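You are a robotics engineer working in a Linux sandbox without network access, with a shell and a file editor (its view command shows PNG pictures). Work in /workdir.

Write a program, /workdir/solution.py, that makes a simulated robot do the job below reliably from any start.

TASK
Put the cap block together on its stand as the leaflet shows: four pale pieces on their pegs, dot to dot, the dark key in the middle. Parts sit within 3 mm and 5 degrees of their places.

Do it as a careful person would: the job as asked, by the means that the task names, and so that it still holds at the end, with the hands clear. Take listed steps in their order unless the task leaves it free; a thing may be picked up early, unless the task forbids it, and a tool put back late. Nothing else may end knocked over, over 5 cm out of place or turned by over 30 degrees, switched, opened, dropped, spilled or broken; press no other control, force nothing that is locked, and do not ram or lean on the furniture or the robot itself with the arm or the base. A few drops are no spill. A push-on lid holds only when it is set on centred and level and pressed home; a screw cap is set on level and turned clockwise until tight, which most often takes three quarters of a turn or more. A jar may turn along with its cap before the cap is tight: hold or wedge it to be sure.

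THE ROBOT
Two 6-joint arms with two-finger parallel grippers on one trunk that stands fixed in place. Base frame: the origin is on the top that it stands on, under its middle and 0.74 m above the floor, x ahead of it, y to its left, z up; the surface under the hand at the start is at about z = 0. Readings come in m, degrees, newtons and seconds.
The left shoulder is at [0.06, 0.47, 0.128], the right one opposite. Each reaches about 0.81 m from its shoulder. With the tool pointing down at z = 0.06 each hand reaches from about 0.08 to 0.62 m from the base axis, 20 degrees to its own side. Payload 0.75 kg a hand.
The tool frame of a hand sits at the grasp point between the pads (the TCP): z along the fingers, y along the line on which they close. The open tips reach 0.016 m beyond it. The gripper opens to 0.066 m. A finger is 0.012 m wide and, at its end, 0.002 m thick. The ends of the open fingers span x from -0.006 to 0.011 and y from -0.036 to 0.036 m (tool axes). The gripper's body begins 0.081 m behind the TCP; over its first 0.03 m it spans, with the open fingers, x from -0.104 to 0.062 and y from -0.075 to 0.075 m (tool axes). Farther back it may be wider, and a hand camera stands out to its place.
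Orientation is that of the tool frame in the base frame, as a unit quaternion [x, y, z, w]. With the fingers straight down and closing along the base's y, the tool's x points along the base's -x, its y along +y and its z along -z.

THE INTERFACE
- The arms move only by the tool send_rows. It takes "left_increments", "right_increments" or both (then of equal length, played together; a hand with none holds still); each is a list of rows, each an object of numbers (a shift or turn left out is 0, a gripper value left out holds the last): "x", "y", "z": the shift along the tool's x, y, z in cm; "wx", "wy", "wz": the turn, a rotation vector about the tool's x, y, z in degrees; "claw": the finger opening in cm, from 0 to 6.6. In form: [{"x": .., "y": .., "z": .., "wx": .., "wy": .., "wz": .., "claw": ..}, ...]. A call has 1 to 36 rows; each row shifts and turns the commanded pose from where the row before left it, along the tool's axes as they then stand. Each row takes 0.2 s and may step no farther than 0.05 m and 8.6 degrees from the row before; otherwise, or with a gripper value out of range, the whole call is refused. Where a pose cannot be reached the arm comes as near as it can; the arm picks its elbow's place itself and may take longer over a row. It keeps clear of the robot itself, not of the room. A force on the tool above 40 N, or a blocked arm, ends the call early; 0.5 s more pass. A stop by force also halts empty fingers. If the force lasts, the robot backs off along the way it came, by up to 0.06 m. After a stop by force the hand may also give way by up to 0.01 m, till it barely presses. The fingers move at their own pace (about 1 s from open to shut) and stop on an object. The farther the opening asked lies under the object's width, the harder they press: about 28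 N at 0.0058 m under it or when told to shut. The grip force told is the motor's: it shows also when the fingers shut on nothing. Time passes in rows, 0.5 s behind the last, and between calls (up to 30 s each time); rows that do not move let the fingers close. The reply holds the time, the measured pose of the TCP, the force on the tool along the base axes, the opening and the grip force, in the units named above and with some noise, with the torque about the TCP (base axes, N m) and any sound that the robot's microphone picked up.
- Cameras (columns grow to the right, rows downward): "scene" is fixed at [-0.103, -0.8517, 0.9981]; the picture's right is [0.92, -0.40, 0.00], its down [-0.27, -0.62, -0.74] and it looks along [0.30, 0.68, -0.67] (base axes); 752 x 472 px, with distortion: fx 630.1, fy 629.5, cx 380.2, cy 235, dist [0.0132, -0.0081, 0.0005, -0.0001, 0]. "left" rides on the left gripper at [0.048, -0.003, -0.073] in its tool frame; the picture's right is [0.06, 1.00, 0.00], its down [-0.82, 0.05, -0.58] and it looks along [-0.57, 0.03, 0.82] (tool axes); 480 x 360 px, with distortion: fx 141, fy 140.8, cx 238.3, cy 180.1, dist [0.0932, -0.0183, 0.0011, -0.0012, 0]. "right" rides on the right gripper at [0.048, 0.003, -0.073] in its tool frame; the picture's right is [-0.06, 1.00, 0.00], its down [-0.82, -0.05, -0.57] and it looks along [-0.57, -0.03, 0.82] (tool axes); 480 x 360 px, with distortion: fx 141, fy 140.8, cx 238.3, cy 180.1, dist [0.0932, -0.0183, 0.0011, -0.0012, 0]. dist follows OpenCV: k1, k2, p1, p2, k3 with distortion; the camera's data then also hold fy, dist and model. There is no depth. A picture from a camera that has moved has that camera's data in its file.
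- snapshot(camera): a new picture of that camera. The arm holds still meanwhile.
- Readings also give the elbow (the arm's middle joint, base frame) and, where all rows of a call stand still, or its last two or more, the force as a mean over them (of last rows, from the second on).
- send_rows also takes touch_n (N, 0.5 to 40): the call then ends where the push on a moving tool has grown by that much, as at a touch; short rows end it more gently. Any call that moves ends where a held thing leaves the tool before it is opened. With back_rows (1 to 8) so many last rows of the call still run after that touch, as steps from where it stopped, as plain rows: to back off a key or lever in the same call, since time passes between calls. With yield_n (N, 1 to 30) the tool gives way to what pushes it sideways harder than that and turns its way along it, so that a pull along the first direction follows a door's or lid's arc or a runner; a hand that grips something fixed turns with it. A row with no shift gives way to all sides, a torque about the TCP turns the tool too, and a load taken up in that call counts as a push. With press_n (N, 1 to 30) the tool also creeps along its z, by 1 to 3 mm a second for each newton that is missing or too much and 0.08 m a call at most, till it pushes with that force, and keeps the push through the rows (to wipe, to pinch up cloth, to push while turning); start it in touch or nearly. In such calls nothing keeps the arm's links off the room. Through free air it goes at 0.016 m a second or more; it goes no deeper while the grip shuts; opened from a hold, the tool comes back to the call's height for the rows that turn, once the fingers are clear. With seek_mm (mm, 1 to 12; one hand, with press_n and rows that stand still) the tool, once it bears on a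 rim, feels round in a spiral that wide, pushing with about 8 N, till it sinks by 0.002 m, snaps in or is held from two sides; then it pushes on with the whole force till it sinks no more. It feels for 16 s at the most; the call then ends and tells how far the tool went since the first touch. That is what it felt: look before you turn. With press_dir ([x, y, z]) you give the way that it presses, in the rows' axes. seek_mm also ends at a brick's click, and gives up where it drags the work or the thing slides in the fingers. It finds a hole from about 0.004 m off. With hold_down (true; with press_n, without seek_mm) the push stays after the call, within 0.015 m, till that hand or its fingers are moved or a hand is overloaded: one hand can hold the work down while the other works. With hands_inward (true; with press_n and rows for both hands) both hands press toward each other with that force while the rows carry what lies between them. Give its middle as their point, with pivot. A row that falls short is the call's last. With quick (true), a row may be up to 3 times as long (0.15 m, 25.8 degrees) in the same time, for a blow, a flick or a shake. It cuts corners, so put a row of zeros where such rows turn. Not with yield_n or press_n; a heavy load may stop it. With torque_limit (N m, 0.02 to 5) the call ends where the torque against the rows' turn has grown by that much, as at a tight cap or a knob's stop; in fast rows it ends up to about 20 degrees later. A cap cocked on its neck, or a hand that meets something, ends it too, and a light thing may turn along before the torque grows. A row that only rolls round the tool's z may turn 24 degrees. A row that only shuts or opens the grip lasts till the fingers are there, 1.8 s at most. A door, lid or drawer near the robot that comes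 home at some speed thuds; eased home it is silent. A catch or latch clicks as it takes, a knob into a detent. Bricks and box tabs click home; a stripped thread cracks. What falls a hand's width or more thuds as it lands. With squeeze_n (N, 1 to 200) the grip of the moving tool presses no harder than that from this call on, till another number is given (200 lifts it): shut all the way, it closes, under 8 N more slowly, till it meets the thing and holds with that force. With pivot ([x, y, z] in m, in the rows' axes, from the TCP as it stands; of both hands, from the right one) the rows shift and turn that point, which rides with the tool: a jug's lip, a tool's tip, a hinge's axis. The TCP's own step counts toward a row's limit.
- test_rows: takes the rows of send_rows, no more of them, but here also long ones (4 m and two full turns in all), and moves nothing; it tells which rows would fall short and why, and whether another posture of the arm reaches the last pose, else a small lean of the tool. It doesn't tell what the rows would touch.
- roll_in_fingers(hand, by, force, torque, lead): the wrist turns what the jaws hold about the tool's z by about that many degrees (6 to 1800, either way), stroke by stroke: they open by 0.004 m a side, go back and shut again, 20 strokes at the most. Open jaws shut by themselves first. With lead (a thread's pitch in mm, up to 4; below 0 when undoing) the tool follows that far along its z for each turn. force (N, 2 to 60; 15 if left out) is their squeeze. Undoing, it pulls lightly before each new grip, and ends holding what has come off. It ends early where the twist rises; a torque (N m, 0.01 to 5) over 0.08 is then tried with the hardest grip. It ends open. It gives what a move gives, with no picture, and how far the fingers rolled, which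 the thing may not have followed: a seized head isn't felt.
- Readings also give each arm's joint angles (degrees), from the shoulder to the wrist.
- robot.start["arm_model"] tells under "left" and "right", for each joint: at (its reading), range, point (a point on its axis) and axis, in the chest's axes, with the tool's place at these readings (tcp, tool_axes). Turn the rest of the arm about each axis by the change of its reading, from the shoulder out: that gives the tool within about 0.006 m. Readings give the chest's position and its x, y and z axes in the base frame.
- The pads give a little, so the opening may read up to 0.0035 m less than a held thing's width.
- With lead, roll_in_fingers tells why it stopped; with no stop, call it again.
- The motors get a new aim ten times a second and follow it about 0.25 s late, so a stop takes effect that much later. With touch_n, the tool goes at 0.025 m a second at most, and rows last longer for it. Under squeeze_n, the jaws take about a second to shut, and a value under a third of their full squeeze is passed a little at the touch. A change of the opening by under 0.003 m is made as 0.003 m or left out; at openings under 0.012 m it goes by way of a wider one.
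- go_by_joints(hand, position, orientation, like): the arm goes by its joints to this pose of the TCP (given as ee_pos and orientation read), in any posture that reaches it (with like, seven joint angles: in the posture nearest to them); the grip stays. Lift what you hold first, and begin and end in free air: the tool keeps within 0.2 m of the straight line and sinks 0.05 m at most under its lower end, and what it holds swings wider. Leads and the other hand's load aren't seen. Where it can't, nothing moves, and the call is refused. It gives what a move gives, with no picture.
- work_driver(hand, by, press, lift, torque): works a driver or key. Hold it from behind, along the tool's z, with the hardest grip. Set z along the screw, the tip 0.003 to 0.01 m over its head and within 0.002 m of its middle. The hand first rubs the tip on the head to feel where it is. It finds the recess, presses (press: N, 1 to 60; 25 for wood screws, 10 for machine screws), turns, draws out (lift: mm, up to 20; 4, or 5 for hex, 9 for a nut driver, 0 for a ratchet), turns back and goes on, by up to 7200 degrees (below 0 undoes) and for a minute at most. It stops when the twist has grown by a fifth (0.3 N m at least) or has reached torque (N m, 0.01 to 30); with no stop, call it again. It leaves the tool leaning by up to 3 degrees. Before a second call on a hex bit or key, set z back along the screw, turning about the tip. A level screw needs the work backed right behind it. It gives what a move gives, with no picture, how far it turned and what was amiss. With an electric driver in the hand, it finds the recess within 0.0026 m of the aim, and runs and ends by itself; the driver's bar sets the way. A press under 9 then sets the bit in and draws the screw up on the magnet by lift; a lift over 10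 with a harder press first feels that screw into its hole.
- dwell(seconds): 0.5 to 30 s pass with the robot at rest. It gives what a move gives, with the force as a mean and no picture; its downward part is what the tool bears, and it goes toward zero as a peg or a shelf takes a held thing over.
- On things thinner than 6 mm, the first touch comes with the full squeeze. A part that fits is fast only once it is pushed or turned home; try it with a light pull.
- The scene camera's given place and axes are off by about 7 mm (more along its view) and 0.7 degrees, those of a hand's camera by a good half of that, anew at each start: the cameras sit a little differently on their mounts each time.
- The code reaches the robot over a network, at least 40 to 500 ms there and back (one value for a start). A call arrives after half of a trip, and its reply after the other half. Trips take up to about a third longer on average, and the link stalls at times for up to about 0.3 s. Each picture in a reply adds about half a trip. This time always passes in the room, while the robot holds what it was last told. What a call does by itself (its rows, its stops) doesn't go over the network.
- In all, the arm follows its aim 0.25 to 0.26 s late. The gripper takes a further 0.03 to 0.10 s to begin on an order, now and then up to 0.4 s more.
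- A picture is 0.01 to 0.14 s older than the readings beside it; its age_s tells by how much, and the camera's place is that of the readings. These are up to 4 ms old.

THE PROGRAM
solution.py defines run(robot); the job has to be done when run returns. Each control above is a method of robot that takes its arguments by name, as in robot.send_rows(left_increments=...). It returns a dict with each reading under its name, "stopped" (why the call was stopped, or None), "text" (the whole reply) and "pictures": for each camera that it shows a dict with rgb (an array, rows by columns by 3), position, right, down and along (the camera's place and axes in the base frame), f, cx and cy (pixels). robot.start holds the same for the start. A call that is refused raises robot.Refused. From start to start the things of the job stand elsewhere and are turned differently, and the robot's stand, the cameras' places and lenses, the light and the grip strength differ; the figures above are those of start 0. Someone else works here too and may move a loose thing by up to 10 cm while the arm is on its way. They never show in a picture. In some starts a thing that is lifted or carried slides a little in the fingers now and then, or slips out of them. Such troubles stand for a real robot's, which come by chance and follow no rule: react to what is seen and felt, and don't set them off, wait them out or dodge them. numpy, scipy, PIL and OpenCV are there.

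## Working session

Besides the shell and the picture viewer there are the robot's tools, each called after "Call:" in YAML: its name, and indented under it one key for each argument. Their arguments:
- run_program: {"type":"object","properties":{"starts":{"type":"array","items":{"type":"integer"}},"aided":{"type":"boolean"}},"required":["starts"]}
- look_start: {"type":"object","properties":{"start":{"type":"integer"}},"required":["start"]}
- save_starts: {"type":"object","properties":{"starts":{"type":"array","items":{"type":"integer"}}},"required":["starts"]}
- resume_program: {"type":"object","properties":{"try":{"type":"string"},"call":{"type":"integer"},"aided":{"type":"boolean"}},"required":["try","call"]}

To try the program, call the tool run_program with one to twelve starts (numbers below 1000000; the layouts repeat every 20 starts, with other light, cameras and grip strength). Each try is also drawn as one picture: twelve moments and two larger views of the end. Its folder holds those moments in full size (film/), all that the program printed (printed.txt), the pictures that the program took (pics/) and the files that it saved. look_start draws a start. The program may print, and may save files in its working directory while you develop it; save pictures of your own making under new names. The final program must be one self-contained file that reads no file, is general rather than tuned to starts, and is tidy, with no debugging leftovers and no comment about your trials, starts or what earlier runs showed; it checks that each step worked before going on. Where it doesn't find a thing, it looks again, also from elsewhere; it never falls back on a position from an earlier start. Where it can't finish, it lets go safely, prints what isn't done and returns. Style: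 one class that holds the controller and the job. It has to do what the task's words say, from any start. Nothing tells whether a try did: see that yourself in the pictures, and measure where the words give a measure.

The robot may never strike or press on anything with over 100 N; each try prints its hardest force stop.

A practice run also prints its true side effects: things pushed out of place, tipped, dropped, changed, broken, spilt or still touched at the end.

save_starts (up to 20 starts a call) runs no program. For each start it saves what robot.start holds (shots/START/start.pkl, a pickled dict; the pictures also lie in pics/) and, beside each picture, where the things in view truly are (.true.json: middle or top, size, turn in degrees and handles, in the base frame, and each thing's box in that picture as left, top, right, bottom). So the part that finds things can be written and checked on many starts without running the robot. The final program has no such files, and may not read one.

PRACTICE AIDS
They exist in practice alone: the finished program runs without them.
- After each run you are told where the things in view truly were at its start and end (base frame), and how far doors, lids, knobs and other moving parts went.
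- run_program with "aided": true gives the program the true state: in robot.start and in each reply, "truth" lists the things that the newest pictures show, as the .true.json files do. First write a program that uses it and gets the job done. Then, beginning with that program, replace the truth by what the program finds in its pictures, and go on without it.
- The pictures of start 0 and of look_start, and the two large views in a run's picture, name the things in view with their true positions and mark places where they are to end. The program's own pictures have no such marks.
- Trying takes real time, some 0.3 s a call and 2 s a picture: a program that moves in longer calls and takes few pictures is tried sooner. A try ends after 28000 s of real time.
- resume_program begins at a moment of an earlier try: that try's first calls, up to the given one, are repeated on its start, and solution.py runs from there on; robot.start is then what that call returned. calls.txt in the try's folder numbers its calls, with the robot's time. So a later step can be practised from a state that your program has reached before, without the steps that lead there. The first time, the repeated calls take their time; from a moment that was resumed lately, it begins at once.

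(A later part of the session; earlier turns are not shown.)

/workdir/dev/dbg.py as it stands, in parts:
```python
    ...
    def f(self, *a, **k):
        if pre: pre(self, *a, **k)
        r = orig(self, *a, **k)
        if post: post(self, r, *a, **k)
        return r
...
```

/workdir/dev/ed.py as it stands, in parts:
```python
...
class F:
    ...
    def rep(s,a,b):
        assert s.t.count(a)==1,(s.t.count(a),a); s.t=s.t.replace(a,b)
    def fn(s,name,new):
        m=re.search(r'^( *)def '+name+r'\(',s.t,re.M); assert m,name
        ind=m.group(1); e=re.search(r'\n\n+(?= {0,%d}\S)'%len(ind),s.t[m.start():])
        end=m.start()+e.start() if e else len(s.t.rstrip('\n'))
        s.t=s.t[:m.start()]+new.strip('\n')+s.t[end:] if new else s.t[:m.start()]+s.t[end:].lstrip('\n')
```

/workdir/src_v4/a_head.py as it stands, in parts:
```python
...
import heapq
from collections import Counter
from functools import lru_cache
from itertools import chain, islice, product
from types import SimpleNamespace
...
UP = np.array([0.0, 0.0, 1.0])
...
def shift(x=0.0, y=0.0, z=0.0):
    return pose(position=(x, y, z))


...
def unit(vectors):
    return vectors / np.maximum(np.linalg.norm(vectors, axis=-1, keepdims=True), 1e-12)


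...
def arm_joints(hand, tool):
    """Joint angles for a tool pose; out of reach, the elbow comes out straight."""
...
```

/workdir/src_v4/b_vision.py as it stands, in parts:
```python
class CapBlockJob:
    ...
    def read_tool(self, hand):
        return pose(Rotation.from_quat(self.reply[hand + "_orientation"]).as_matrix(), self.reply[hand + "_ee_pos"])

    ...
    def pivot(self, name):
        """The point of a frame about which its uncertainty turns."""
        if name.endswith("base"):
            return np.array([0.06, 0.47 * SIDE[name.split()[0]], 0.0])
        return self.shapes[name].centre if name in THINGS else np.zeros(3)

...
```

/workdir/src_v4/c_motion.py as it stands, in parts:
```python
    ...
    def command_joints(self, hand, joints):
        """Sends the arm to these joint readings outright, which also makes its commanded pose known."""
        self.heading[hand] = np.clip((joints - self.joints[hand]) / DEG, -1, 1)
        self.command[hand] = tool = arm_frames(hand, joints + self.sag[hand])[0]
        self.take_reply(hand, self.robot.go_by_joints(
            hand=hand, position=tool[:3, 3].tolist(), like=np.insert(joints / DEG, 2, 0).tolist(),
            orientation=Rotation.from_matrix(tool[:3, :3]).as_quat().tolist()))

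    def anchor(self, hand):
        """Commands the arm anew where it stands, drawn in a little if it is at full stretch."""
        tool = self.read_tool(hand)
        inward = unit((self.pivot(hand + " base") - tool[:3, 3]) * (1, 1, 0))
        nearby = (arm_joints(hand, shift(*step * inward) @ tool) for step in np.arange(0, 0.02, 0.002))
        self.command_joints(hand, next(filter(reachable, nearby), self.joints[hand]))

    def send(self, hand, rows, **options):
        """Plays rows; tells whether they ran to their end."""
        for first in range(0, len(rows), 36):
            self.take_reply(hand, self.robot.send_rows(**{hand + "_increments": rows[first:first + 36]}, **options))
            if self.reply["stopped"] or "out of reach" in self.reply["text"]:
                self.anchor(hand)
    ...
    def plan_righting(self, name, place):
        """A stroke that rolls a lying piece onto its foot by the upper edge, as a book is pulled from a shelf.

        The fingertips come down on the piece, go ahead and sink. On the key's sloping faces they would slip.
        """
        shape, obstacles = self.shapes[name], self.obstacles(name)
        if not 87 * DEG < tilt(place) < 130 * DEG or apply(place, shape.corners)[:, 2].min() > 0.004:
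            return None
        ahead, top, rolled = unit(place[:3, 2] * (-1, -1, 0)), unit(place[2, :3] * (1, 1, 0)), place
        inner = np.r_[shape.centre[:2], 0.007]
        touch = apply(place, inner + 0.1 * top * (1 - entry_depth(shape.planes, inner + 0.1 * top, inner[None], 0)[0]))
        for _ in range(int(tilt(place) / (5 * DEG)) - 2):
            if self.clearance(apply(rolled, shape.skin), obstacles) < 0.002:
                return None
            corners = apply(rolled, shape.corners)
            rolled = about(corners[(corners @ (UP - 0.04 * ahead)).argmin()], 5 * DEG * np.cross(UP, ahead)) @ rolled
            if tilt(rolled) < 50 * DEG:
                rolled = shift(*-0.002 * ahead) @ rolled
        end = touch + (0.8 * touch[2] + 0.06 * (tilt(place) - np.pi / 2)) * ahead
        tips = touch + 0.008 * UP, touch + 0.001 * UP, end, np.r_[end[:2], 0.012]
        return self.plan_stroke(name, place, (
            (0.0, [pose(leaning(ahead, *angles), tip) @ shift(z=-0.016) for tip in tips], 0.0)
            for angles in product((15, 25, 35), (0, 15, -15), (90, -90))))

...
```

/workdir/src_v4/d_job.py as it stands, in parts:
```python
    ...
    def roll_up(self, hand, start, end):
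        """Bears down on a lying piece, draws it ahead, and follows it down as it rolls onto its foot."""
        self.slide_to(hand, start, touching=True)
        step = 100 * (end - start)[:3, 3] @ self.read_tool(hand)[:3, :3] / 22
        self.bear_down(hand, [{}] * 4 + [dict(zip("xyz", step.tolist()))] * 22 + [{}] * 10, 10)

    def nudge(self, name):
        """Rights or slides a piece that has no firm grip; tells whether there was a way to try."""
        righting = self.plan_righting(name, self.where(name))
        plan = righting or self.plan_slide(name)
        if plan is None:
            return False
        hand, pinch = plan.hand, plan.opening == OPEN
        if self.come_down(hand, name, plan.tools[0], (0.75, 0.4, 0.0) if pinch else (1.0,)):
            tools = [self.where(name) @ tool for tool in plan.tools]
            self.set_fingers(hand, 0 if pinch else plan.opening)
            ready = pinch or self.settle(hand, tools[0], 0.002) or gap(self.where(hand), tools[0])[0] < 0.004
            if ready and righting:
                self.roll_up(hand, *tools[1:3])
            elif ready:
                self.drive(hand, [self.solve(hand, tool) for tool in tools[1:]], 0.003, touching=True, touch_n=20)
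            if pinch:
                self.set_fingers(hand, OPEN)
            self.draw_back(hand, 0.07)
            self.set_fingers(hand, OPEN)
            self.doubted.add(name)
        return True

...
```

```bash
cd /workdir; sed -n 325,478p src/a_head.py; echo ------; sed -n 1,80p src/d_job.py
```

```text
def make_view(camera, picture):
    """A picture with its lens, balanced colours and a mask for each paint."""
    rgb = np.asarray(picture["rgb"], np.float32)
    smooth = cv2.GaussianBlur(rgb, (0, 0), 0.7) + 4
    total = smooth.sum(2)
    lit, cast = (total > 90) & (total < 700), (smooth[..., 0] - smooth[..., 2]) / total
    neutral = lit & (np.abs(cast - np.percentile(cast[lit], 25)) < 0.04)
    smooth /= 3 * np.median(smooth[neutral] / total[neutral, None], axis=0)
    red, green, blue = cv2.split(smooth)
    warmth, hue = (red - blue) / (red + blue), (green - blue) / np.maximum(red - blue, 1)
    masks = {"pale": (warmth > 0.07) & (hue > 0.5) & (hue < 1.05) & (red > 45),
             "dark": (warmth > 0.14) & (hue > 0.05) & (hue <= 0.5) & (red > 20),
             "grey": (np.abs(warmth) < 0.09) & (green > 100),
             "white": (np.abs(warmth) < 0.09) & (green > 150)}
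    lens = np.array([[picture["f"], 0, picture["cx"]], [0, picture.get("fy", picture["f"]), picture["cy"]],
                     [0, 0, 1]], float)
    return SimpleNamespace(camera=camera, rgb=rgb, balanced=smooth, lens=lens, f=lens[0, 0],
                           distortion=np.array(picture.get("dist", np.zeros(5)), float),
                           field=1.2 * np.hypot(*lens[:2, 2]) / lens[0, 0],
                           masks={paint: mask.astype(np.float32) for paint, mask in masks.items()},
                           covered=np.zeros(total.shape, np.float32))


def to_pixels(view, rays):
    """Pixels of rays given as (x / z, y / z); rays far outside the field are drawn in to its rim."""
    rays = rays * np.minimum(1, view.field / np.maximum(np.linalg.norm(rays, axis=-1, keepdims=True), 1e-9))
    x, y = rays[..., 0], rays[..., 1]
    k1, k2, p1, p2, k3 = view.distortion
    r2 = x * x + y * y
    gain = 1 + r2 * (k1 + r2 * (k2 + r2 * k3))
    bent = np.stack([x * gain + 2 * p1 * x * y + p2 * (r2 + 2 * x * x),
                     y * gain + 2 * p2 * x * y + p1 * (r2 + 2 * y * y)], -1)
    return bent * np.diag(view.lens)[:2] + view.lens[:2, 2]


def to_ray(view, pixel):
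    ray = cv2.undistortPoints(np.array([[pixel]], float), view.lens, view.distortion)
    return np.r_[ray.ravel(), 1]


def sample(image, pixels):
    pixels = pixels.astype(np.float32).reshape(len(pixels), -1, 2)
    return cv2.remap(image, pixels, None, cv2.INTER_LINEAR, borderMode=cv2.BORDER_REPLICATE)


def outline(view, corners):
    """Evenly spaced points on the outline of a convex body, given in the camera's frame."""
    corners = corners[corners[:, 2] > 0.01]
    if len(corners) < 3:
        return None
    rays = corners[:, :2] / corners[:, 2:]
    first = cv2.convexHull(rays.astype(np.float32), returnPoints=False)[:, 0]
    second = np.roll(first, -1)
    sides = rays[second] - rays[first]
    ends = np.r_[0, np.cumsum(np.linalg.norm(sides, axis=1))]
    along = np.linspace(0, ends[-1], int(np.clip(ends[-1] * view.f / 3, 12, 400)), endpoint=False)
    side = np.searchsorted(ends, along, "right") - 1
    share = ((along - ends[side]) / np.maximum(np.diff(ends)[side], 1e-12))[:, None]
    a, b = corners[first[side]], corners[second[side]]
    near, far = (1 - share) / a[:, 2:], share / b[:, 2:]
    points = (a * near + b * far) / (near + far)
    rays, tangents = points[:, :2] / points[:, 2:], unit(sides[side])
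    normals = tangents[:, ::-1] * (1, -1)
    pixels = to_pixels(view, rays)
    outward = unit(to_pixels(view, rays + 1e-4 * tangents) - pixels)[:, ::-1] * (1, -1)
    scale = ((to_pixels(view, rays + 1e-4 * normals) - pixels) * outward).sum(1) / 1e-4
    inside = ((pixels > 4) & (pixels < np.array(view.covered.shape[::-1]) - 5)).all(1)
    return SimpleNamespace(points=points, rays=rays, normals=normals, pixels=pixels, outward=outward,
                           scale=scale, inside=inside)


def find_edges(view, mask, pixels, outward, reach, glossy):
    """How far outward of each pixel an edge lies, and whether there is one within reach.

    It is the edge of the mask; but where a sheen may hide the paint, any sharp edge right there will do.
    """
    steps = np.arange(-reach - 3, reach + 3.01, 0.5)
    sums = np.cumsum(sample(mask, pixels[:, None] + outward[:, None] * steps[:, None]), axis=1)
    sums = np.pad(sums, ((0, 0), (1, 0)))
    at = np.arange(6, len(steps) - 6)
    drop = (sums[:, at] - sums[:, at - 6] - sums[:, at + 7] + sums[:, at + 1]) / 6
    best = (drop - 0.25 * np.abs(steps[at]) / reach).argmax(1)
    found = drop[np.arange(len(best)), best] > 0.5
    offsets = steps[at][best] * found
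    if reach <= 4:
        steps = np.arange(-3.5, 3.51, 0.25)
        for _ in range(2):
            colours = sample(view.rgb, pixels[:, None] + outward[:, None] * (offsets[:, None] + steps)[..., None])
            contrast = colours[:, 2:7].mean(1) - colours[:, -7:-2].mean(1)
            slope = ((colours[:, 3:-5] - colours[:, 5:-3]) * contrast[:, None]).sum(2)
            slope = np.maximum(slope - 0.3 * slope.max(1, keepdims=True), 0)
            offsets = offsets + slope @ steps[4:-4] / (slope.sum(1) + 1e-9)
        contrast = np.linalg.norm(contrast, axis=1)
        found = np.where(found, contrast > 20, glossy & (contrast > 45) & (np.abs(offsets) < 1.5))
    return offsets, found


def entry_depth(planes, eye, points, margin):
    """Where the rays from the eye enter a solid, in units of each point's distance; inf if they miss."""
    height = planes[:, :3] @ eye + planes[:, 3] - margin
    rate = (points - eye) @ planes[:, :3].T
    depth = -height / np.where(rate == 0, 1e-12, rate)
    enter, leave = np.where(rate < 0, depth, -np.inf).max(1), np.where(rate >= 0, depth, np.inf).min(1)
    return np.where((enter < leave) & (leave > 0), enter, np.inf)


def find_leaflet(sightings):
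    """The leaflet's pose from (view, camera pose) pairs: white border, pale drawings, dark table at its foot."""
    def on_face(points):
        return np.array([LEAFLET[2] * (up, 0, up) + (0, y, 0) for y, up in points])

    def score(spots):
        total = 0
        for (view, camera), (points, paint, weight) in product(sightings, terms):
            placed = np.exp(1j * spots[:, 2:]) * (points @ (1, 1j, 0)) + spots[:, :2] @ [[1], [1j]]
            local = apply(invert(camera), np.stack(np.broadcast_arrays(placed.real, placed.imag, points[:, 2]), -1))
            pixels = to_pixels(view, local[..., :2] / np.maximum(local[..., 2:], 0.01))
            evidence = np.pad(((view.masks[paint] - 0.4) * (1 - view.covered))[1:-1, 1:-1], 1)
            total += weight * sample(evidence, pixels).mean(1)
        return total

    across = np.linspace(-0.2, 0.2, 9)
    border = on_face([*product(across, [0.03]), *product((-0.2, 0.2), (0.1, 0.2, 0.3, 0.5))])
    drawings = on_face(product(across[1:-1], (0.15, 0.25, 0.6)))
    table = np.array([*product([-0.012], across, [0]), *product((0, 0.02, 0.04), (-0.225, 0.225), [0])])
    terms = (border, "white", 1), (drawings, "pale", 0.5), (table, "white", -1)
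    yaws = np.arange(-21, 22, 3) * DEG
    spots = np.array(list(product(np.arange(0.35, 0.7, 0.008), np.arange(-0.3, 0.3, 0.015), yaws)))
    x, y, yaw = spots[score(spots).argmax()]
    return pose(turn(z=yaw), (x, y, 0))


def colour_name(rgb):
    red, green, blue = rgb
    if red > 1.6 * green:
        return "red"
    if blue > 1.15 * red and blue > 1.1 * green:
        return "blue"
    if green > 1.08 * red:
        return "green"
    return "black" if red < 90 else None


def slide(image, polygon):
    """Best match of a filled polygon near its place in a padded mask: score and shift in pixels."""
    corner = np.floor(polygon.min(0)).astype(int) - 4
    size = np.ceil(polygon.max(0)).astype(int) + 5 - corner
    inner = cv2.fillPoly(np.zeros(size[::-1], np.float32), [np.int32(np.round(polygon - corner))], 1)
    rim = cv2.dilate(inner, np.ones((7, 7))) - inner
    play = size // 3
    area = cv2.warpAffine(image, np.c_[np.eye(2), play - corner], tuple(int(v) for v in size + 2 * play),
                          flags=cv2.INTER_NEAREST, borderValue=0.5)
    _, score, _, at = cv2.minMaxLoc(cv2.matchTemplate(area, inner / inner.sum() - rim / rim.sum(), cv2.TM_CCORR))
    return score, np.array(at) - play
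------

    # ---- The job ----------------------------------------------------------------------------

    def middle(self, name):
        return apply(self.where(name), self.shapes[name].centre)

    def nearer_hand(self, point):
        return "left" if point[1] > 0 else "right"

    def seated(self, name):
        return name not in self.doubted and self.parent[name] == "stand"

    def look_round(self, name):
        """Looks at a piece from several sides, until two pictures running bear out its pose."""
        hand, agreed = self.nearer_hand(self.middle(name)), 0
        for view in VIEWS:
            before = self.where(name)
            if name in self.look_at(hand, self.middle(name), *view):
                after = self.where(name)
                steady = sweep(before, after) < 0.015 or resting(before) and resting(after)
                agreed = agreed + 1 if steady else 0
            if agreed == 2 or name in self.doubted:
                break
        return agreed == 2

    def find(self, name):
        """Sweeps the table with the cameras until a thing is seen, and seen again from other sides."""
        last = self.middle(name) * (1, 1, 0) + 0.05 * UP if name in self.value else np.array([0.3, 0.0, 0.05])
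        points = [np.array((x, y, 0.05)) for x, y in product((0.1, 0.24, 0.38, 0.5), (-0.3, -0.1, 0.1, 0.3))]
        points.sort(key=lambda point: (self.nearer_hand(point) != self.working, np.linalg.norm(point - last)))
        for reach, roll in ((0.27, 0), (0.22, 90), (0.22, -90)):
            for point in [last] + points:
                if (name in self.look_at(self.nearer_hand(point), point, reach, 0, 0, roll)
                        and (name == "stand" or self.look_round(name))):
                    return
            if self.working:
                self.park(self.working)
            if name in self.observe("scene") and self.look_round(name):
                return
        raise RuntimeError(f"the {name} is not to be seen")

    def survey(self):
        """Finds everything, and calibrates each arm by looking at the stand from several sides."""
        for hand in sorted(SIDE, key=lambda hand: -abs(self.reply[hand + "_ee_pos"][1])):
            self.set_fingers(hand, OPEN)
            self.command_joints(hand, self.solve(hand, self.parking(hand)))
        self.observe("scene")
        scene, views = self.view, []
        self.leaflet = find_leaflet([(scene, self.where("scene camera"))])
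        if "stand" not in self.value:
            self.find("stand")
        for hand in SIDE:
            shown = (self.view for way in VIEWS if "stand" in self.look_at(hand, self.middle("stand"), *way))
            shown = list(islice(shown, 5))
            if len(shown) < 3:
                raise RuntimeError(f"the {hand} hand's camera doesn't show the stand")
            views += [(view, self.tool_at(hand, view.joints) @ self.value[hand + " camera"]) for view in shown]
        self.leaflet = find_leaflet(views + [(scene, self.where("scene camera"))])

    def still_holds(self, hand, name):
        """Whether the piece is still between the fingers; if not, the hand opens and draws back."""
        if self.parent[name] != hand:
            return False
        if self.opening(hand) > 0.03 and self.reply[hand + "_grasp_force"] > 5:
            return True
        print(f"The {name} has slipped out of the fingers.")
        self.attach(name, None)
        self.doubted.add(name)
        self.set_fingers(hand, OPEN)
        self.draw_back(hand, 0.06)
        return False

    def draw_back(self, hand, length):
        """Draws the tool straight back, as far as the reach allows."""
        for tool in (self.where(hand) @ shift(z=-back) for back in np.arange(length, 0, -0.01)):
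            if reachable(self.solve(hand, tool)):
                self.slide_to(hand, tool)
                return

    def lift(self, hand, name):
```

```bash
cd /workdir; cat src/b_vision.py; cat dev/dbg.py; cat sab.sh; cat dev/resume.py; cat dev/ev.sh dev/k.sh
```

```text
class CapBlockJob:
    """The estimator, the arms' controller and the job."""

    def __init__(self, robot):
        self.robot = robot
        self.shapes = make_shapes()
        self.random = np.random.default_rng(0)
        self.reply, self.view, self.joints = robot.start, None, {}
        self.command, self.heading, self.sag = {}, {}, dict.fromkeys(SIDE, SAG)
        self.value = {"scene camera": camera_pose(robot.start["pictures"]["scene"])}
        self.parent = {name: None for name in STATES}
        self.covariance = np.zeros((6 * len(STATES),) * 2)
        self.loosen("scene camera", spread(0.7, 8))
        self.mount, self.doubted, self.working = {}, set(), None
        self.key_evidence, self.leaflet, self.offered = 0.0, None, set()
        self.setbacks = Counter()
        self.body, self.fixtures = body_points(), robot_solids()
        for hand in SIDE:
            tool = self.read_tool(hand)
            self.joints[hand] = arm_joints(hand, tool)
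            self.mount[hand] = invert(tool) @ camera_pose(robot.start["pictures"][hand])
            self.value.update({hand: np.zeros(6), hand + " base": pose(), hand + " camera": self.mount[hand]})
            self.parent[hand + " camera"] = hand
            self.loosen(hand, np.diag((np.array([1, 0.6, 0.8, 4, 3, 3]) * DEG) ** 2))
            self.loosen(hand + " base", spread(0.4, np.array([6, 6, 2])))
            self.loosen(hand + " camera", spread(0.4, 4))

    # ---- What is believed -------------------------------------------------------------------

    def read_tool(self, hand):
        return pose(Rotation.from_quat(self.reply[hand + "_orientation"]).as_matrix(), self.reply[hand + "_ee_pos"])

    def opening(self, hand):
        return self.reply[hand + "_grip_width"]

    def pivot(self, name):
        """The point of a frame about which its uncertainty turns."""
        if name.endswith("base"):
            return np.array([0.06, 0.47 * SIDE[name.split()[0]], 0.0])
        return self.shapes[name].centre if name in THINGS else np.zeros(3)

    def frame(self, name):
        """A frame's pose in the base frame, and its twist for a unit of each filter state."""
        if name is None:
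            return pose(), np.zeros((6, len(self.covariance)))
        if name in SIDE:
            above, twists = self.frame(name + " base")
            tool, twists[:, SLOT[name]] = arm_frames(name, self.joints[name] + self.value[name])
            return above @ tool, twists
        above, twists = self.frame(self.parent[name])
        place, axes = above @ self.value[name], above[:3, :3]
        lever = np.cross(apply(place, self.pivot(name)), axes.T).T
        twists[:, SLOT[name]] = np.block([[axes, np.zeros((3, 3))], [lever, axes]])
        return place, twists

    def where(self, name):
        return self.frame(name)[0]

    def lowest(self, name):
        return apply(self.where(name), self.shapes[name].corners)[:, 2].min()

    def raised(self, name):
        """Whether a piece lies up on the stand or the block, where it may dip between pegs or into a gap."""
        return self.lowest(name) > STAND_TOP - 0.01

    def known(self):
        return [name for name in THINGS if name in self.value]

    def held(self, hand):
        return next((name for name in PIECES if self.parent[name] == hand), None)

    def loosen(self, name, variance):
        self.covariance = self.covariance.copy()
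        self.covariance[SLOT[name], SLOT[name]] += variance

    def assume(self, name, parent, place, variance):
        """Forgets what was known of a thing and starts anew from this pose."""
        self.parent[name], self.value[name] = parent, place
        keep = np.ones(len(self.covariance))
        keep[SLOT[name]] = 0
        self.covariance = self.covariance * np.outer(keep, keep)
        self.loosen(name, variance)

    def attach(self, name, parent):
        """Lets a thing ride with another frame from now on."""
        place, twists = self.frame(name)
        above, carried = self.frame(parent)
        self.parent[name], self.value[name] = parent, invert(above) @ place
        change = np.eye(len(self.covariance))
        change[SLOT[name]] = np.linalg.solve(self.frame(name)[1][:, SLOT[name]], twists - carried)
        self.covariance = change @ self.covariance @ change.T

    def belief(self):
        return dict(self.value), dict(self.parent), self.covariance

    def restore(self, belief):
        self.value, self.parent, self.covariance = dict(belief[0]), dict(belief[1]), belief[2]

    def correct(self, values, state):
        """Sets the believed values to these, corrected by a filter state."""
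        for name, value in values.items():
            step = state[SLOT[name]]
            if name in SIDE:
                self.value[name] = value + step
            else:
                self.value[name] = shift(*step[3:]) @ about(apply(value, self.pivot(name)), step[:3]) @ value

    # ---- Seeing -----------------------------------------------------------------------------

    def take_view(self, camera):
        """A new picture; in a hand camera's, the fingers are marked as covered."""
        picture = self.robot.snapshot(camera=camera)["pictures"][camera]
        view = make_view(camera, picture)
        if camera in SIDE:
            self.joints[camera] = view.joints = arm_joints(camera, camera_pose(picture) @ invert(self.mount[camera]))
            self.loosen(camera, np.eye(6) * (0.03 * DEG) ** 2)
            tips = apply(invert(self.value[camera + " camera"]),
                         [(0.008, s * self.opening(camera) / 2, 0.016) for s in (-1, 1)])
            for tip, out in zip(to_pixels(view, tips[:, :2] / tips[:, 2:]), (-1, 1)):
                finger = tip + np.array([(0, 0), (300, 0), (300, 250), (75, 250)]) * (out, 1)
                cv2.fillPoly(view.covered, [np.int32(finger)], 1)
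            view.covered = cv2.dilate(view.covered, np.ones((17, 17)))
        return view

    def in_sight(self, view, name, points, pixels, on_outline):
        """Which of a thing's points no finger hides, and no other thing hides or blends with."""
        free = sample(view.covered, pixels)[:, 0] == 0
        if view.camera in SIDE:
            across = apply(invert(self.where(view.camera)), points)[:, 1]
            free |= np.abs(across) < self.opening(view.camera) / 2 + 0.004
        eye = self.where(view.camera + " camera")[:3, 3]
        free &= entry_depth(self.fixtures[0], eye, points, -0.02) > 1
        for other in set(self.known()) - {name}:
            inward, shape = invert(self.where(other)), self.shapes[other]
            blends = on_outline and shape.paint == self.shapes[name].paint
            depth = entry_depth(shape.planes, apply(inward, eye), apply(inward, points), 0.002 if blends else -0.001)
            free &= depth > (1e6 if blends else 1)
        return free

    def visible_dots(self, view, name):
        """A thing's dots that face the camera, each with its pixel and its radius in pixels."""
        place, result = self.where(name), []
        local = invert(self.where(view.camera + " camera")) @ place
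        for mark in self.shapes[name].dots:
            centre = apply(local, mark.centre)
            if centre[2] > 0.02 and local[:3, :3] @ mark.normal @ unit(centre) < -0.35:
                pixel = to_pixels(view, centre[None, :2] / centre[2])
                inside = np.all((pixel > 2) & (pixel < np.array(view.covered.shape[::-1]) - 3))
                if inside and self.in_sight(view, name, apply(place, mark.centre[None]), pixel, False)[0]:
                    result.append((mark, pixel, mark.radius * view.f / centre[2]))
        return result

    def traced(self, name):
        """The corners whose outline shows: of the seated key, only its top with the dark joints round it."""
        shape = self.shapes[name]
        return shape.mouth if name == "key" and self.parent[name] == "stand" else shape.corners

    def match(self, view, name, limit):
        """Compares a thing's outline with the picture: misses in pixels, their noise and their gradients."""
        shape = self.shapes[name]
        (camera, camera_twists), (place, twists) = self.frame(view.camera + " camera"), self.frame(name)
        twists, local, mask = twists - camera_twists, invert(camera) @ place, view.masks[shape.paint]
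        parts = [(self.traced(name), mask, True)]
        if limit <= 4:
            parts += [(mark.corners, 1 - mask, False) for mark, _, size in self.visible_dots(view, name) if size > 4]
        result = SimpleNamespace(misses=[], noise=[], gradients=[], tested=0, hits=0, near=0, seen=0.0, reach=0.0)
        for corners, mask, on_outline in parts:
            line = outline(view, apply(local, corners))
            if line is None or not line.inside.any():
                continue
            points, depth = apply(camera, line.points), line.points[:, 2]
            usable = line.inside & self.in_sight(view, name, points, line.pixels, on_outline)
            if shape.paint == "dark":
                usable &= sample(view.balanced, line.pixels - 2 * line.outward)[:, 0].max(1) > 26
            if not usable.any():
                continue
            push = np.c_[line.normals, -(line.normals * line.rays).sum(1)] * (line.scale / depth)[:, None]
            push = push @ camera[:3, :3].T
            gradients = np.c_[np.cross(points, push), push] @ twists
            doubt = np.sqrt(((gradients[usable] @ self.covariance) * gradients[usable]).sum(1).mean())
            reach = min(limit, max(3.0, 3 * doubt))
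            misses, found = find_edges(view, mask, line.pixels, line.outward, reach, on_outline and name != "stand")
            misses += 0.12 if shape.paint == "dark" else -0.1
            found &= usable & (sample(view.covered, line.pixels + line.outward * misses[:, None])[:, 0]
                               <= sample(view.covered, line.pixels)[:, 0])
            noise = np.hypot(max(0.4, (reach - 2) / 3), 0.0002 * line.scale / depth)
            result.misses.append(misses[found])
            result.noise.append(noise[found])
            result.gradients.append(gradients[found])
            result.tested += usable.sum()
            result.hits += (found & (np.abs(misses) < 2.5 * noise)).sum()
            result.near += (found & (np.abs(misses) < 5 * noise)).sum()
            if on_outline:
                result.seen, result.reach = usable.mean(), reach
        result.share, result.agrees = result.hits / max(result.tested, 1), result.near > 0.6 * result.tested
        return result

    def fit(self, view, names, state=None):
        """Corrects the belief by a picture, from coarse to fine, and tells how well each thing matched."""
        values, identity = dict(self.value), np.eye(len(self.covariance))
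        state = np.zeros(len(identity)) if state is None else state
        limit, fine_rounds, covariance = 40.0, 0, self.covariance
        while True:
            self.correct(values, state)
            matches = {name: self.match(view, name, limit) for name in names}
            if fine_rounds == 2 or not any(m.misses for m in matches.values()):
                self.covariance = (covariance + covariance.T) / 2
                return matches
            misses, noise, gradients = (np.concatenate(sum((getattr(m, key) for m in matches.values()), []))
                                        for key in ("misses", "noise", "gradients"))
            wanted = misses + gradients @ state
            for _ in range(4):
                weighted = gradients.T / (noise ** 2 + (wanted - gradients @ state) ** 2)
                covariance = np.linalg.solve(identity + self.covariance @ weighted @ gradients, self.covariance)
                state = covariance @ weighted @ wanted
            fine_rounds += limit <= 3
            limit = max(3.0, 0.72 * max(m.reach for m in matches.values()))

    def fit_widely(self, view, names, tries):
        """Fits from several starting points within the uncertainty, until all the things match."""
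        before, best = self.belief(), None
        for attempt in range(tries):
            state = self.random.multivariate_normal(np.zeros(len(before[2])), before[2], check_valid="ignore")
            self.restore(before)
            matches = self.fit(view, names, state * (attempt > 0))
            hits, tested = (sum(getattr(m, key) for m in matches.values()) for key in ("hits", "tested"))
            if best is None or hits > best[0]:
                best = hits, self.belief(), matches
            if hits >= 0.7 * tested:
                break
        self.restore(best[1])
        return best[2]

    def guesses(self, view, name, stances):
        """Poses in these stances at which a thing would explain an unclaimed patch of its paint, best first."""
        shape, camera = self.shapes[name], self.where(view.camera + " camera")
        inward, unknown = invert(camera), view.covered.copy()
        for other in set(self.known()) - self.doubted - {name}:
            line = outline(view, apply(inward @ self.where(other), self.traced(other)))
            if line and (self.shapes[other].paint == shape.paint or self.parent[other] in SIDE):
                cv2.fillPoly(unknown, [np.int32(line.pixels + 2 * line.outward)], 1)
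        image = np.where(unknown > 0, np.float32(0.5), view.masks[shape.paint])
        patches = cv2.morphologyEx(np.uint8(image == 1), cv2.MORPH_OPEN, np.ones((3, 3)))
        _, _, boxes, middles = cv2.connectedComponentsWithStats(patches)

        def guess(pixel, stance):
            for _ in range(2):
                ray = camera[:3, :3] @ to_ray(view, pixel)
                x, y, _ = camera[:3, 3] + ray * (apply(stance, shape.centre)[2] - camera[2, 3]) / min(ray[2], -1e-6)
                place = shift(x, y) @ stance
                line = -0.1 < x < 0.7 and abs(y) < 0.6 and outline(view, apply(inward @ place, shape.corners))
                score, move = slide(image, line.pixels) if line else (0, 0)
                if score < 0.35:
                    return 0, None
                pixel = pixel + move
            return score, place

        found = []
        for pixel, stance in product(middles[1:][boxes[1:, 4] > 50], stances):
            scores, places = zip(*(guess(pixel, pose(turn(z=yaw * DEG)) @ stance) for yaw in range(0, 360, 15)))
            peaks = (scores > np.roll(scores, 1)) & (scores >= np.roll(scores, -1))
            found += [(scores[index], places[index]) for index in np.flatnonzero(peaks)]
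        return [place for _, place in sorted(found, key=lambda item: -item[0])]

    def hypotheses(self, view, name):
        """Where a thing may be, as (parent, pose, variance, how odd that would be), the likeliest kinds first."""
        shape, anyhow = self.shapes[name], spread(15, 15)
        upright = self.guesses(view, name, [shape.upright])
        yield from ((None, place, on_table(10, 12), 0.0) for place in upright[:8])
        if name == "stand" or name not in self.value or "stand" not in self.value:
            return
        stand = self.where("stand")
        if name in self.offered:
            yield "stand", pose(), spread(0.3, 0.5), 0.0
        fallen = self.guesses(view, name, shape.fallen)
        yield from ((None, place, on_table(10, 12) + spread(2, 1), 0.1) for place in fallen[:12])
        raised = self.guesses(view, name, [shift(z=STAND_TOP + 0.01) @ s for s in [shape.upright] + shape.fallen])
        raised = [place for place in raised if np.linalg.norm((apply(place, shape.centre) - stand[:3, 3])[:2]) < 0.13]
        stuck = [stand @ shift(z=height) for height in (PEG_TOP, 0.05, HEIGHT)]
        yield from ((None, place, anyhow, 0.3) for place in upright[:4] + fallen[:8] + raised[:6] + stuck)

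    def search(self, view, name):
        """Looks for a thing all over the picture; the belief changes only if it is found."""
        before, best, lost = self.belief(), (0, None, 0), name in self.value
        for parent, place, variance, oddity in self.hypotheses(view, name):
            if oddity and best[2] > 0.9:
                break
            self.assume(name, parent, place, variance)
            match = self.fit(view, [name])[name]
            right = [colour_name(sample(view.balanced, pixel)[0, 0]) == mark.colour
                     for mark, pixel, _ in self.visible_dots(view, name)]
            identified = np.mean(right) > 0.6 if right else lost or name == "key"
            shown = match.tested >= 30 if parent else match.seen > 0.45
            possible = parent or name == "stand" or self.room(name, self.where(name)) > -0.01 - 0.01 * self.raised(name)
            score = (3 * match.share - 2 - oddity) * match.tested
            if identified and shown and possible and match.share > 0.7 + oddity / 2 and score > best[0]:
                best = score, self.belief(), match.share * (oddity == 0)
            self.restore(before)
        if best[1]:
            self.restore(best[1])
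            self.doubted.discard(name)
            self.key_evidence *= name != "key"
        return bool(best[1])

    def refit(self, view, name):
        """Fits a piece that matches poorly both as it was and as if shifted; tells whether either holds."""
        before, held = self.belief(), self.parent[name] in SIDE
        best, belief = self.fit(view, [name])[name], self.belief()
        for scale in (1, 3) if held else (1,) if best.seen > 0.3 and not self.parent[name] else ():
            self.restore(before)
            self.loosen(name, spread(4 * scale, 4 * scale) if held else on_table(4, 5))
            shifted = self.fit_widely(view, [name], 8 if held else 1)[name]
            if shifted.share > max(best.share + 0.12, 0.65) and shifted.hits > best.hits:
                best, belief = shifted, self.belief()
            if best.share > 0.75:
                break
        agrees = best.agrees and (self.parent[name] or resting(self.value[name])
                                  or best.share > (0.66 if name == "key" else 0.75))
        self.restore(belief if agrees else before)
        return agrees

    def weigh_key(self, view):
        """Weighs which way round the key is, from the slight slope of its top."""
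        before, place = self.belief(), self.value["key"]
        places, costs = (place, place @ about(self.shapes["key"].centre, np.pi * UP)), []
        for guess in places:
            self.assume("key", None, guess, on_table(1, 1))
            match = self.fit(view, ["key"])["key"]
            costs.append(np.log1p((np.concatenate(match.misses + [[1.0]]) / 0.4) ** 2).mean() * match.tested)
            self.restore(before)
        self.key_evidence += costs[1] - costs[0]
        if self.key_evidence < 0:
            self.value["key"], self.key_evidence = places[1], -self.key_evidence

    def observe(self, camera):
        """Takes a picture and updates the belief; returns the things that it confirms."""
        view = self.view = self.take_view(camera)
        if camera in SIDE and self.held(camera):
            self.loosen(self.held(camera), spread(0.2, 0.2))
        before, names = self.belief(), [name for name in self.known() if name not in self.doubted]
        uncalibrated = camera in SIDE and np.diag(self.covariance)[SLOT[camera]].max() > (2 * DEG) ** 2
        matches = self.fit_widely(view, names, 12 if uncalibrated else 1)
        shown = [name for name in names if matches[name].tested >= 15]
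        suspects = [name for name in shown if matches[name].share < (0.5 if name == "stand" else 0.85)]
        if suspects:
            self.restore(before)
            self.fit(view, [name for name in names if name not in suspects])
        strays = [name for name in suspects if name == "stand" or not self.refit(view, name)]
        confirmed = set(shown) - set(strays)
        gone = [name for name in strays if camera in SIDE and not uncalibrated and name in PIECES
                and not self.parent[name] and matches[name].seen > (0.4 if resting(self.value[name]) else 0.7)]
        self.doubted |= {name for name in gone if gap(self.where(name), self.where(camera))[0] < 0.35}
        for name in THINGS:
            if (name in self.doubted or name in gone or name not in self.value) and self.search(view, name):
                confirmed.add(name)
        for name in confirmed & set(PIECES):
            place = self.where(name)
            if not (self.parent[name] or resting(place)) and tilt(place) < 3 * DEG and self.lowest(name) < 0.003:
                self.assume(name, None, stood(self.shapes[name], place), on_table(2, 2))
        if camera in SIDE and "key" in confirmed and resting(self.where("key")) and not self.parent["key"]:
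            self.weigh_key(view)
        return confirmed


# ================= development logging =================
import pickle, time, traceback
np.set_printoptions(precision=2, suppress=True, linewidth=220)
_LOG = []
_out, _file = print, open('dbg.txt', 'w')
def print(*a):
    _out(*a, file=_file, flush=True)
    if str(a[0]).startswith(('Not ', 'The cap', 'Traceback', '!')): _out(*a)
_KEEP = ('joints', 'command', 'sag', 'heading', 'mount', 'doubted', 'working', 'key_evidence', 'leaflet', 'setbacks', 'offered', 'value', 'parent', 'covariance')
import copy
def _wrap(method, post=None, pre=None):
    orig = getattr(CapBlockJob, method)
    def f(self, *a, **k):
        if pre: pre(self, *a, **k)
        r = orig(self, *a, **k)
        if post: post(self, r, *a, **k)
        return r
    setattr(CapBlockJob, method, f)
def _rel(self, n):
    R = invert(self.where('stand')) @ self.where(n)
    return f"{n} blk {self.in_block(n)*1000} {turn_vector(R)/DEG}"
def _drive(self, r, hand, stops, stride=0.02, touching=False, **k):
    T = self.tool_at(hand, stops[-1]); H = self.where(hand); n = self.held(hand)
    _LOG.append(dict(kind='drive', hand=hand, goal=stops[-1], q=self.joints[hand], cmd=arm_joints(hand, self.command[hand]), heading=self.heading[hand].copy(), touching=touching, load=n, stride=stride))
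    print(f"  #{self._n} t{self.reply['time_s']:.0f} drive {hand[0]} {'T' if touching else ' '} at {H[:3,3]*1000} miss {(H-T)[:3,3]*1000} {turn_vector(H@invert(T))/DEG} F{np.array(self.reply[hand+'_wrist_force']).round()}", '' if r else 'STOPPED', _rel(self, n) if n and self.misfit(n) < 0.13 else '')
def _reply(self, r, hand, reply):
    self._n += 1
    if reply['stopped']: print('  STOP', reply['stopped'][:110])
    for l in reply['text'].split('\n'):
        if 'out of reach' in l: print('  STOP REACH', l[:160])
        if not l.startswith(('left', 'right', 'chest', 'time_s', 'stopped', 'stops so far')): print('  TEXT', l[:200])
    for k in reply:
        if 'sound' in k or 'heard' in k: print('  SOUND', reply[k])
def _view_pre(self, camera):
    self._n += 1; self._pre = dict(kind='view', n=self._n, camera=camera, belief=self.belief(), doubted=set(self.doubted), joints=dict(self.joints), mount=self.mount, reply={k: v for k, v in self.reply.items() if k != 'pictures'}); self._m = None
def _fitw(self, r, view, names, tries):
    if self._m is None: self._m = r
def _obs(self, r, camera):
    self._pre['after'] = self.belief(); self._pre['doubted_after'] = set(self.doubted); self._pre['leaflet'] = self.leaflet; self._pre['state'] = {k: copy.copy(getattr(self, k)) for k in _KEEP if hasattr(self, k)}; _LOG.append(self._pre)
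    n = self.held(camera) if camera in SIDE else None
    print(f" #{self._n} see {camera}", {k[:2]: f'{m.hits}/{m.tested}' for k, m in self._m.items() if m.tested}, sorted(k[:2] for k in r), ('DOUBT', self.doubted) if self.doubted else '',
          (f"grip {invert(self.value[n])[:3,3]*1000} {turn_vector(invert(self.value[n])[:3,:3]@self._grip[:3,:3].T)/DEG} w{self.opening(camera)} " + (_rel(self, n) if self.misfit(n) < 0.13 else '')) if n else '')
def _plan(self, r, name, aside):
    if r: self._grip = r.grip
    print('PLAN', name, 'ASIDE' if aside else '', self.middle(name)*1000, r and (r.hand, 'toolz', r.grip[:3, 2], 'toolx', r.grip[:3, 0], 'at', r.grip[:3, 3]*1000, r.spot is not None and (r.spot[:3, 3], turn_vector(r.spot)/DEG)))
def _search(self, r, view, name):
    if r: print('  found', name, self.middle(name)*1000, turn_vector(self.where(name))/DEG, 'up', self.where(name)[2,:3], self.parent[name], 'free' if self.covariance[SLOT[name],SLOT[name]][0,0] > 1e-6 else '')
def _refit(self, r, view, name):
    m = self.match(view, name, 3)
    print('  refit', name, r, m.hits, m.tested)
_wrap('drive', _drive); _wrap('take_reply', _reply); _wrap('take_view', pre=_view_pre); _wrap('fit_widely', _fitw); _wrap('observe', _obs)
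_wrap('plan_carry', _plan); _wrap('search', _search); _wrap('refit', _refit)
_wrap('set_fingers', lambda s, r, h, o: print(f"  #{s._n} fingers", h, o, s.opening(h), s.reply[h+'_grasp_force']))
_wrap('let_go', lambda s, r, h, n, p: print('LETGO', _rel(s, n), 'misfit', round(s.misfit(n)*1000, 2)))
_wrap('pick', lambda s, r, h, n, g: print('PICK', n, r))
_wrap('insert', lambda s, r, h, n: print('INSERT', n, r))
_wrap('feel_in', lambda s, r, h, n: print(f'  #{s._n} FEEL t', s.reply['time_s'], _rel(s, n)))
_wrap('weigh_key', lambda s, r, v: print('  keyev', round(s.key_evidence, 1), round(turn_vector(s.where('key'))[2]/DEG)))
_wrap('press_key', lambda s, r: print('PRESSKEY', r))
_wrap('inspect', lambda s, r: print('INSPECT', r))
_wrap('plan_slide', lambda s, r, n: print('PLANPUSH', n, r and (r.hand, r.opening, (s.where(n)@r.tools[0])[:3,2], (s.where(n)@r.tools[0])[:3,3]*1000, (s.where(n)@r.tools[-1])[:3,3]*1000)))
_wrap('nudge', pre=lambda s, n: print('NUDGE', n, s.middle(n)*1000, s.where(n)[2,:3]))
_wrap('find', pre=lambda s, n: print('FIND', n))
_wrap('route', lambda s, r, h, e: print('  NO ROUTE' if r is None else f'  route {len(r)} top {max(s.tool_at(h, j)[2, 3] for j in r):.3f}', f'cpu {time.process_time()-s._t:.1f}'), pre=lambda s, *a: setattr(s, '_t', time.process_time()))
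def _misfit(self, name):
    c = self.shapes[name].skin
    return np.linalg.norm(apply(invert(self.where("stand")) @ self.where(name), c) - c, axis=1).max()
CapBlockJob.misfit = _misfit
CapBlockJob._n = 0
def run(robot):
    t = time.process_time()
    if '_STATE' in globals():
        job = CapBlockJob(SimpleNamespace(start=_START)); job.robot = robot; job.reply = robot.start; job.__dict__.update(_STATE); job._grip = np.eye(4); job.survey = lambda: None
    else:
        job = CapBlockJob(robot)
    try:
        _test(job) if '_test' in globals() else job.run()
    except Exception:
        print(traceback.format_exc())
    for n in PIECES:
        if n in job.value and 'stand' in job.value: print('END', _rel(job, n))
    if 'stand' in job.value: print('END stand', job.where('stand')[:3, 3]*1000, turn_vector(job.where('stand'))/DEG, 'cpu', round(time.process_time()-t), 'calls', job._n)
    _out('cpu', round(time.process_time()-t))
    pickle.dump(_LOG, open('log.pkl', 'wb'))
#!/bin/bash
cd /workdir; ./build.sh; cat dev/sab.py >> solution.py
# usage: resume.py RUN N [testfile]  -> writes solution.py that goes on from view N of that run
from off import *
import base64,subprocess
subprocess.run('/workdir/build.sh')
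e=load_run(sys.argv[1])[int(sys.argv[2])]
st=e.get('state') or dict(value=e['after'][0],parent=e['after'][1],covariance=e['after'][2],joints=e['joints'],mount=e['mount'],doubted=e['doubted_after'],leaflet=e.get('leaflet'),working=e['camera'],sag={h:SAG for h in SIDE},heading={h:np.zeros(6) for h in SIDE},command={h:arm_frames(h,e['joints'][h]+SAG)[0] for h in SIDE})
s=pickle.load(open('/workdir/shots/0/start.pkl','rb'))
s={k:v for k,v in s.items() if k!='text'}
s['pictures']={c:{k:v for k,v in p.items() if k!='rgb'} for c,p in s['pictures'].items()}
with open('/workdir/solution.py','a') as f:
    f.write("import base64\n_STATE,_START=pickle.loads(base64.b64decode(%r))\n"%base64.b64encode(pickle.dumps((st,s))))
    if len(sys.argv)>3: f.write(open(sys.argv[3]).read())
#!/bin/bash
# events of a batch
for d in /workdir/runs/$1*; do echo "== $(basename $d): $(grep -E "PICK .* False|INSERT .* False|^FEEL| FEEL|left the tool|passed its limit|blocked|FIND|DROP|NO ROUTE|NUDGE|PRESSKEY False|INSPECT False|Not done|ASIDE|\]\)\)\)$|Traceback" $d/dbg.txt | sed -E 's/.*(left the tool|passed its limit|blocked).*/\U\1/; s/.*FEEL.* ([a-z]+ side|brow|nape|key) blk.*/feel-\1/; s/^PLAN (.*side|brow|nape|key) +ASIDE.*/aside-\1/; s/^PLAN (.*side|brow|nape|key) .*/via-\1/; s/^NUDGE ([a-z ]*).*/NUDGE \1/; s/^! DROP ([a-z ]*).*/DROP \1/; s/ cpu.*//; s/ side//' | uniq -c | awk '{c=$1; $1=""; printf "%s%s;", $0, (c>1?"*"c:"")}')"; done
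#!/bin/bash
grep -E "^PLAN|NUDGE|FOUND|PICK|INSERT|LETGO|STOP |DROP|NO ROUTE|Not " /workdir/runs/$1/dbg.txt | sed -E "s/array//g; s/'tool[xz]', //g; s/  +/ /g" | cut -c1-190
```

```bash
cd /workdir/src; PYTHONPATH=../dev python3 - <<'EOF'
from ed import F
with F('a_head.py') as f:
    f.rep("from collections import Counter\n", "from collections import Counter\nfrom contextlib import suppress\n")
with F('c_motion.py') as f:
    f.fn('anchor', '''    def anchor(self, hand):
        """Commands the arm anew where it stands: drawn in if at full stretch, moved off if too near the body."""
        tool = self.read_tool(hand)
        inward = unit((self.pivot(hand + " base") - tool[:3, 3]) * (1, 1, 0))
        drawn_in = (arm_joints(hand, shift(*step * inward) @ tool) for step in np.arange(0, 0.02, 0.002))
        moved_off = [arm_joints(hand, shift(*step * (UP - inward)) @ tool) for step in (0.02, 0.04, 0.06)]
        for joints in [next(filter(reachable, drawn_in), self.joints[hand])] + moved_off:
            with suppress(self.robot.Refused):
                self.command_joints(hand, joints)
                return
        self.command[hand] = tool
''')
    f.rep('''        The fingertips come down on the piece, go ahead and sink. On the key's sloping faces they would slip.
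''', '''        The fingertips come down on the piece, go ahead and sink; after a miss, farther from the edge. On the
        key's sloping faces they would slip.
''')
    f.rep('''inner = np.r_[shape.centre[:2], 0.007]''', '''inner = np.r_[shape.centre[:2], 0.007 + 0.005 * (self.setbacks[name, "righting"] % 3)]''')
with F('d_job.py') as f:
    f.rep('''                self.roll_up(hand, *tools[1:3])
''', '''                self.setbacks[name, "righting"] += 1
                self.roll_up(hand, *tools[1:3])
''')
EOF
diff -r /workdir/src /workdir/src_v4; cd /workdir; ./build.sh; cat dev/sab.py; ls runs | tail -20; dev/k.sh 037_start118 | tail -40
```

```text
diff -r /workdir/src/a_head.py /workdir/src_v4/a_head.py
10d9
< from contextlib import suppress
diff -r /workdir/src/c_motion.py /workdir/src_v4/c_motion.py
26c26
<         """Commands the arm anew where it stands: drawn in if at full stretch, moved off if too near the body."""
---
>         """Commands the arm anew where it stands, drawn in a little if it is at full stretch."""
29,35c29,30
<         drawn_in = (arm_joints(hand, shift(*step * inward) @ tool) for step in np.arange(0, 0.02, 0.002))
<         moved_off = [arm_joints(hand, shift(*step * (UP - inward)) @ tool) for step in (0.02, 0.04, 0.06)]
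<         for joints in [next(filter(reachable, drawn_in), self.joints[hand])] + moved_off:
<             with suppress(self.robot.Refused):
<                 self.command_joints(hand, joints)
<                 return
<         self.command[hand] = tool
---
>         nearby = (arm_joints(hand, shift(*step * inward) @ tool) for step in np.arange(0, 0.02, 0.002))
>         self.command_joints(hand, next(filter(reachable, nearby), self.joints[hand]))
306,307c301
<         The fingertips come down on the piece, go ahead and sink; after a miss, farther from the edge. On the
<         key's sloping faces they would slip.
---
>         The fingertips come down on the piece, go ahead and sink. On the key's sloping faces they would slip.
313c307
<         inner = np.r_[shape.centre[:2], 0.007 + 0.005 * (self.setbacks[name, "righting"] % 3)]
---
>         inner = np.r_[shape.centre[:2], 0.007]
diff -r /workdir/src/d_job.py /workdir/src_v4/d_job.py
271d270
<                 self.setbacks[name, "righting"] += 1
1665 solution.py

# ---- practice only: drop pieces on purpose to exercise the recovery ----
_send = CapBlockJob.send
def _sab(self, hand, rows, **options):
    if not hasattr(self, '_rng'):
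        self._rng = np.random.default_rng(int(abs(self.robot.start['pictures']['scene']['position'][0]) * 1e6) + 7); self._drops = 0
    rng, name = self._rng, self.held(hand)
    moving = len(rows) > 9 and not options and self.opening(hand) > 0.03
    if name and moving and self._drops < MAXDROPS and rng.random() < PDROP.get(name, 0.2) and self.where(name)[2, 3] > 0.02:
        self._drops += 1
        k = int(rng.integers(1, len(rows) - 2))
        if rng.random() < PTIP:
            _send(self, hand, rows[:k]); self.command_joints(hand, self.joints[hand])
            if self.room(name, shift(z=0.02) @ self.where(name)) > 0.03:
                a = rng.uniform(0, 2 * np.pi); v = np.array([np.cos(a), np.sin(a), 0]) * 33 * DEG
                for s in (1, -1):
                    tool = shift(z=0.02) @ about(self.middle(name), s * v) @ self.where(hand)
                    if reachable(self.solve(hand, tool)):
                        self._drops += 100; self.slide_to(hand, tool); self._drops -= 100; break
            _send(self, hand, [dict(claw=6.6), {}, {}])
        else:
            rows = [dict(r) for r in rows[:k + 2]]; rows[k]['claw'] = 6.6
            _send(self, hand, rows)
        print('! DROP', name, self.middle(name) * 1000, self.where(name)[2, :3])
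        self.reply = dict(self.reply); self.command_joints(hand, self.joints[hand])
        return False
    return _send(self, hand, rows, **options)
CapBlockJob.send = _sab
def _truth(self, r, name):
    t = self.robot.snapshot(camera='scene').get('truth', []); self._n += 1; _LOG.append(dict(kind='view', n=self._n, camera='scene'))
    print('  FOUND', name, self.middle(name) * 1000, self.where(name)[2, :3], 'TRUTH', [(x['name'][:5], np.array(x['centre']) * 1000) for x in t if name.split()[-1] in x['name']])
_wrap('find', _truth)
MAXDROPS, PDROP, PTIP = 3, {"key": 0.5, "brow": 0.25, "nape": 0.25}, 0.6
032_start111
032_start112
032_start113
032_start114
032_start115
032_start119
032_start2338
033_start114
034_start114
035_start111
036_start2338
037_start105
037_start106
037_start109
037_start116
037_start117
037_start118
037_start121
037_start126
038_start118
PLAN black side [ 146.27 -240.88 26.2 ] None
NUDGE black side [ 146.27 -240.88 26.2 ] [ 0.01 -1. 0. ]
PLANPUSH black side ('right', 0.024, ([-0.08, 0.02, -1. ]), ([ 240.35, -266.09, 25.94]), ([ 201.71, -255.74, 25.94]))
 FOUND black side [ 122.68 -240.23 26.17] [ 0.01 -1. 0. ] TRUTH [('side ', ([235., 22., 93.])), ('side ', ([ 125., -248., 27.]))]
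PLAN black side [ 122.68 -240.23 26.17] None
NUDGE black side [ 122.68 -240.23 26.17] [ 0.01 -1. 0. ]
PLANPUSH black side ('right', 0.024, ([ 0.08, 0.04, -1. ]), ([ 45.26, -284.93, 25.94]), ([ 79.9 , -264.93, 25.94]))
 FOUND black side [ 138.28 -229.99 26.18] [ 0.01 -1. 0. ] TRUTH [('side ', ([235., 22., 93.])), ('side ', ([ 141., -239., 27.]))]
PLAN black side [ 138.28 -229.99 26.18] None
NUDGE black side [ 138.28 -229.99 26.18] [ 0.01 -1. 0. ]
 STOP REACH right hand out of reach, approached as far as the arm can: row 32 (row 32: the arm would meet the robot's body; short by 0.0 m and 0.0 degrees)
 FOUND black side [ 130.01 -239.81 25.97] [ 0. -1. 0.] TRUTH [('side ', ([235., 22., 93.])), ('side ', ([ 132., -248., 27.]))]
PLAN black side [ 130.01 -239.81 25.97] None
NUDGE black side [ 130.01 -239.81 25.97] [ 0. -1. 0.]
 STOP REACH right hand out of reach, approached as far as the arm can: row 32 (row 32: the arm would meet the robot's body; short by 0.0 m and 0.0 degrees)
 FOUND black side [ 122.12 -248.41 26.05] [ 0.01 -1. 0. ] TRUTH [('side ', ([235., 22., 93.])), ('side ', ([ 125., -257., 27.]))]
PLAN black side [ 122.12 -248.41 26.05] None
NUDGE black side [ 122.12 -248.41 26.05] [ 0.01 -1. 0. ]
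 STOP REACH right hand out of reach, approached as far as the arm can: row 31 (row 31: the arm would meet the robot's body; short by 0.0 m and 0.0 degrees)
 FOUND black side [ 114.73 -257.88 26.05] [ 0. -1. 0.] TRUTH [('side ', ([235., 22., 93.])), ('side ', ([ 117., -266., 27.]))]
PLAN black side [ 114.73 -257.88 26.05] None
NUDGE black side [ 114.73 -257.88 26.05] [ 0. -1. 0.]
PLANPUSH black side ('right', 0.024, ([-0.06, 0.06, -1. ]), ([ 192.08, -335.24, 25.94]), ([ 163.8 , -306.95, 25.94]))
 FOUND black side [ 95.45 -247.35 26.29] [ 0. -1. 0.] TRUTH [('side ', ([235., 22., 93.])), ('side ', ([ 97., -256., 27.]))]
PLAN black side [ 95.45 -247.35 26.29] None
NUDGE black side [ 95.45 -247.35 26.29] [ 0. -1. 0.]
 FOUND black side [ 88.87 -254.12 26.22] [ 0. -1. -0.] TRUTH [('side ', ([235., 22., 93.])), ('side ', ([ 90., -262., 27.]))]
PLAN black side [ 88.87 -254.12 26.22] None
NUDGE black side [ 88.87 -254.12 26.22] [ 0. -1. -0.]
 FOUND black side [ 81.03 -262.79 26.58] [ 0.01 -1. -0. ] TRUTH [('side ', ([235., 22., 93.])), ('side ', ([ 82., -271., 27.]))]
PLAN black side [ 81.03 -262.79 26.58] None
NUDGE black side [ 81.03 -262.79 26.58] [ 0.01 -1. -0. ]
 STOP REACH right hand out of reach, approached as far as the arm can: row 26 (row 26: the arm would meet the robot's body; short by 0.001 m and 0.0 degrees)
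 FOUND black side [ 74.84 -270.66 26.51] [ 0. -1. 0.] TRUTH [('side ', ([235., 22., 93.])), ('side ', ([ 75., -278., 27.]))]
PLAN black side [ 74.84 -270.66 26.51] None
NUDGE black side [ 74.84 -270.66 26.51] [ 0. -1. 0.]
PLANPUSH black side ('right', 0.024, ([-0.18, -0.18, -0.97]), ([ 15.54, -329.96, 25.45]), ([ 43.82, -301.67, 25.45]))
 STOP REACH right hand out of reach, approached as far as the arm can: row 1 (row 1: the arm would meet the robot's body; short by 0.006 m and 0.0 degrees)
Not done: it found no way there; nothing moved.
Not in the block: black side, key.
```

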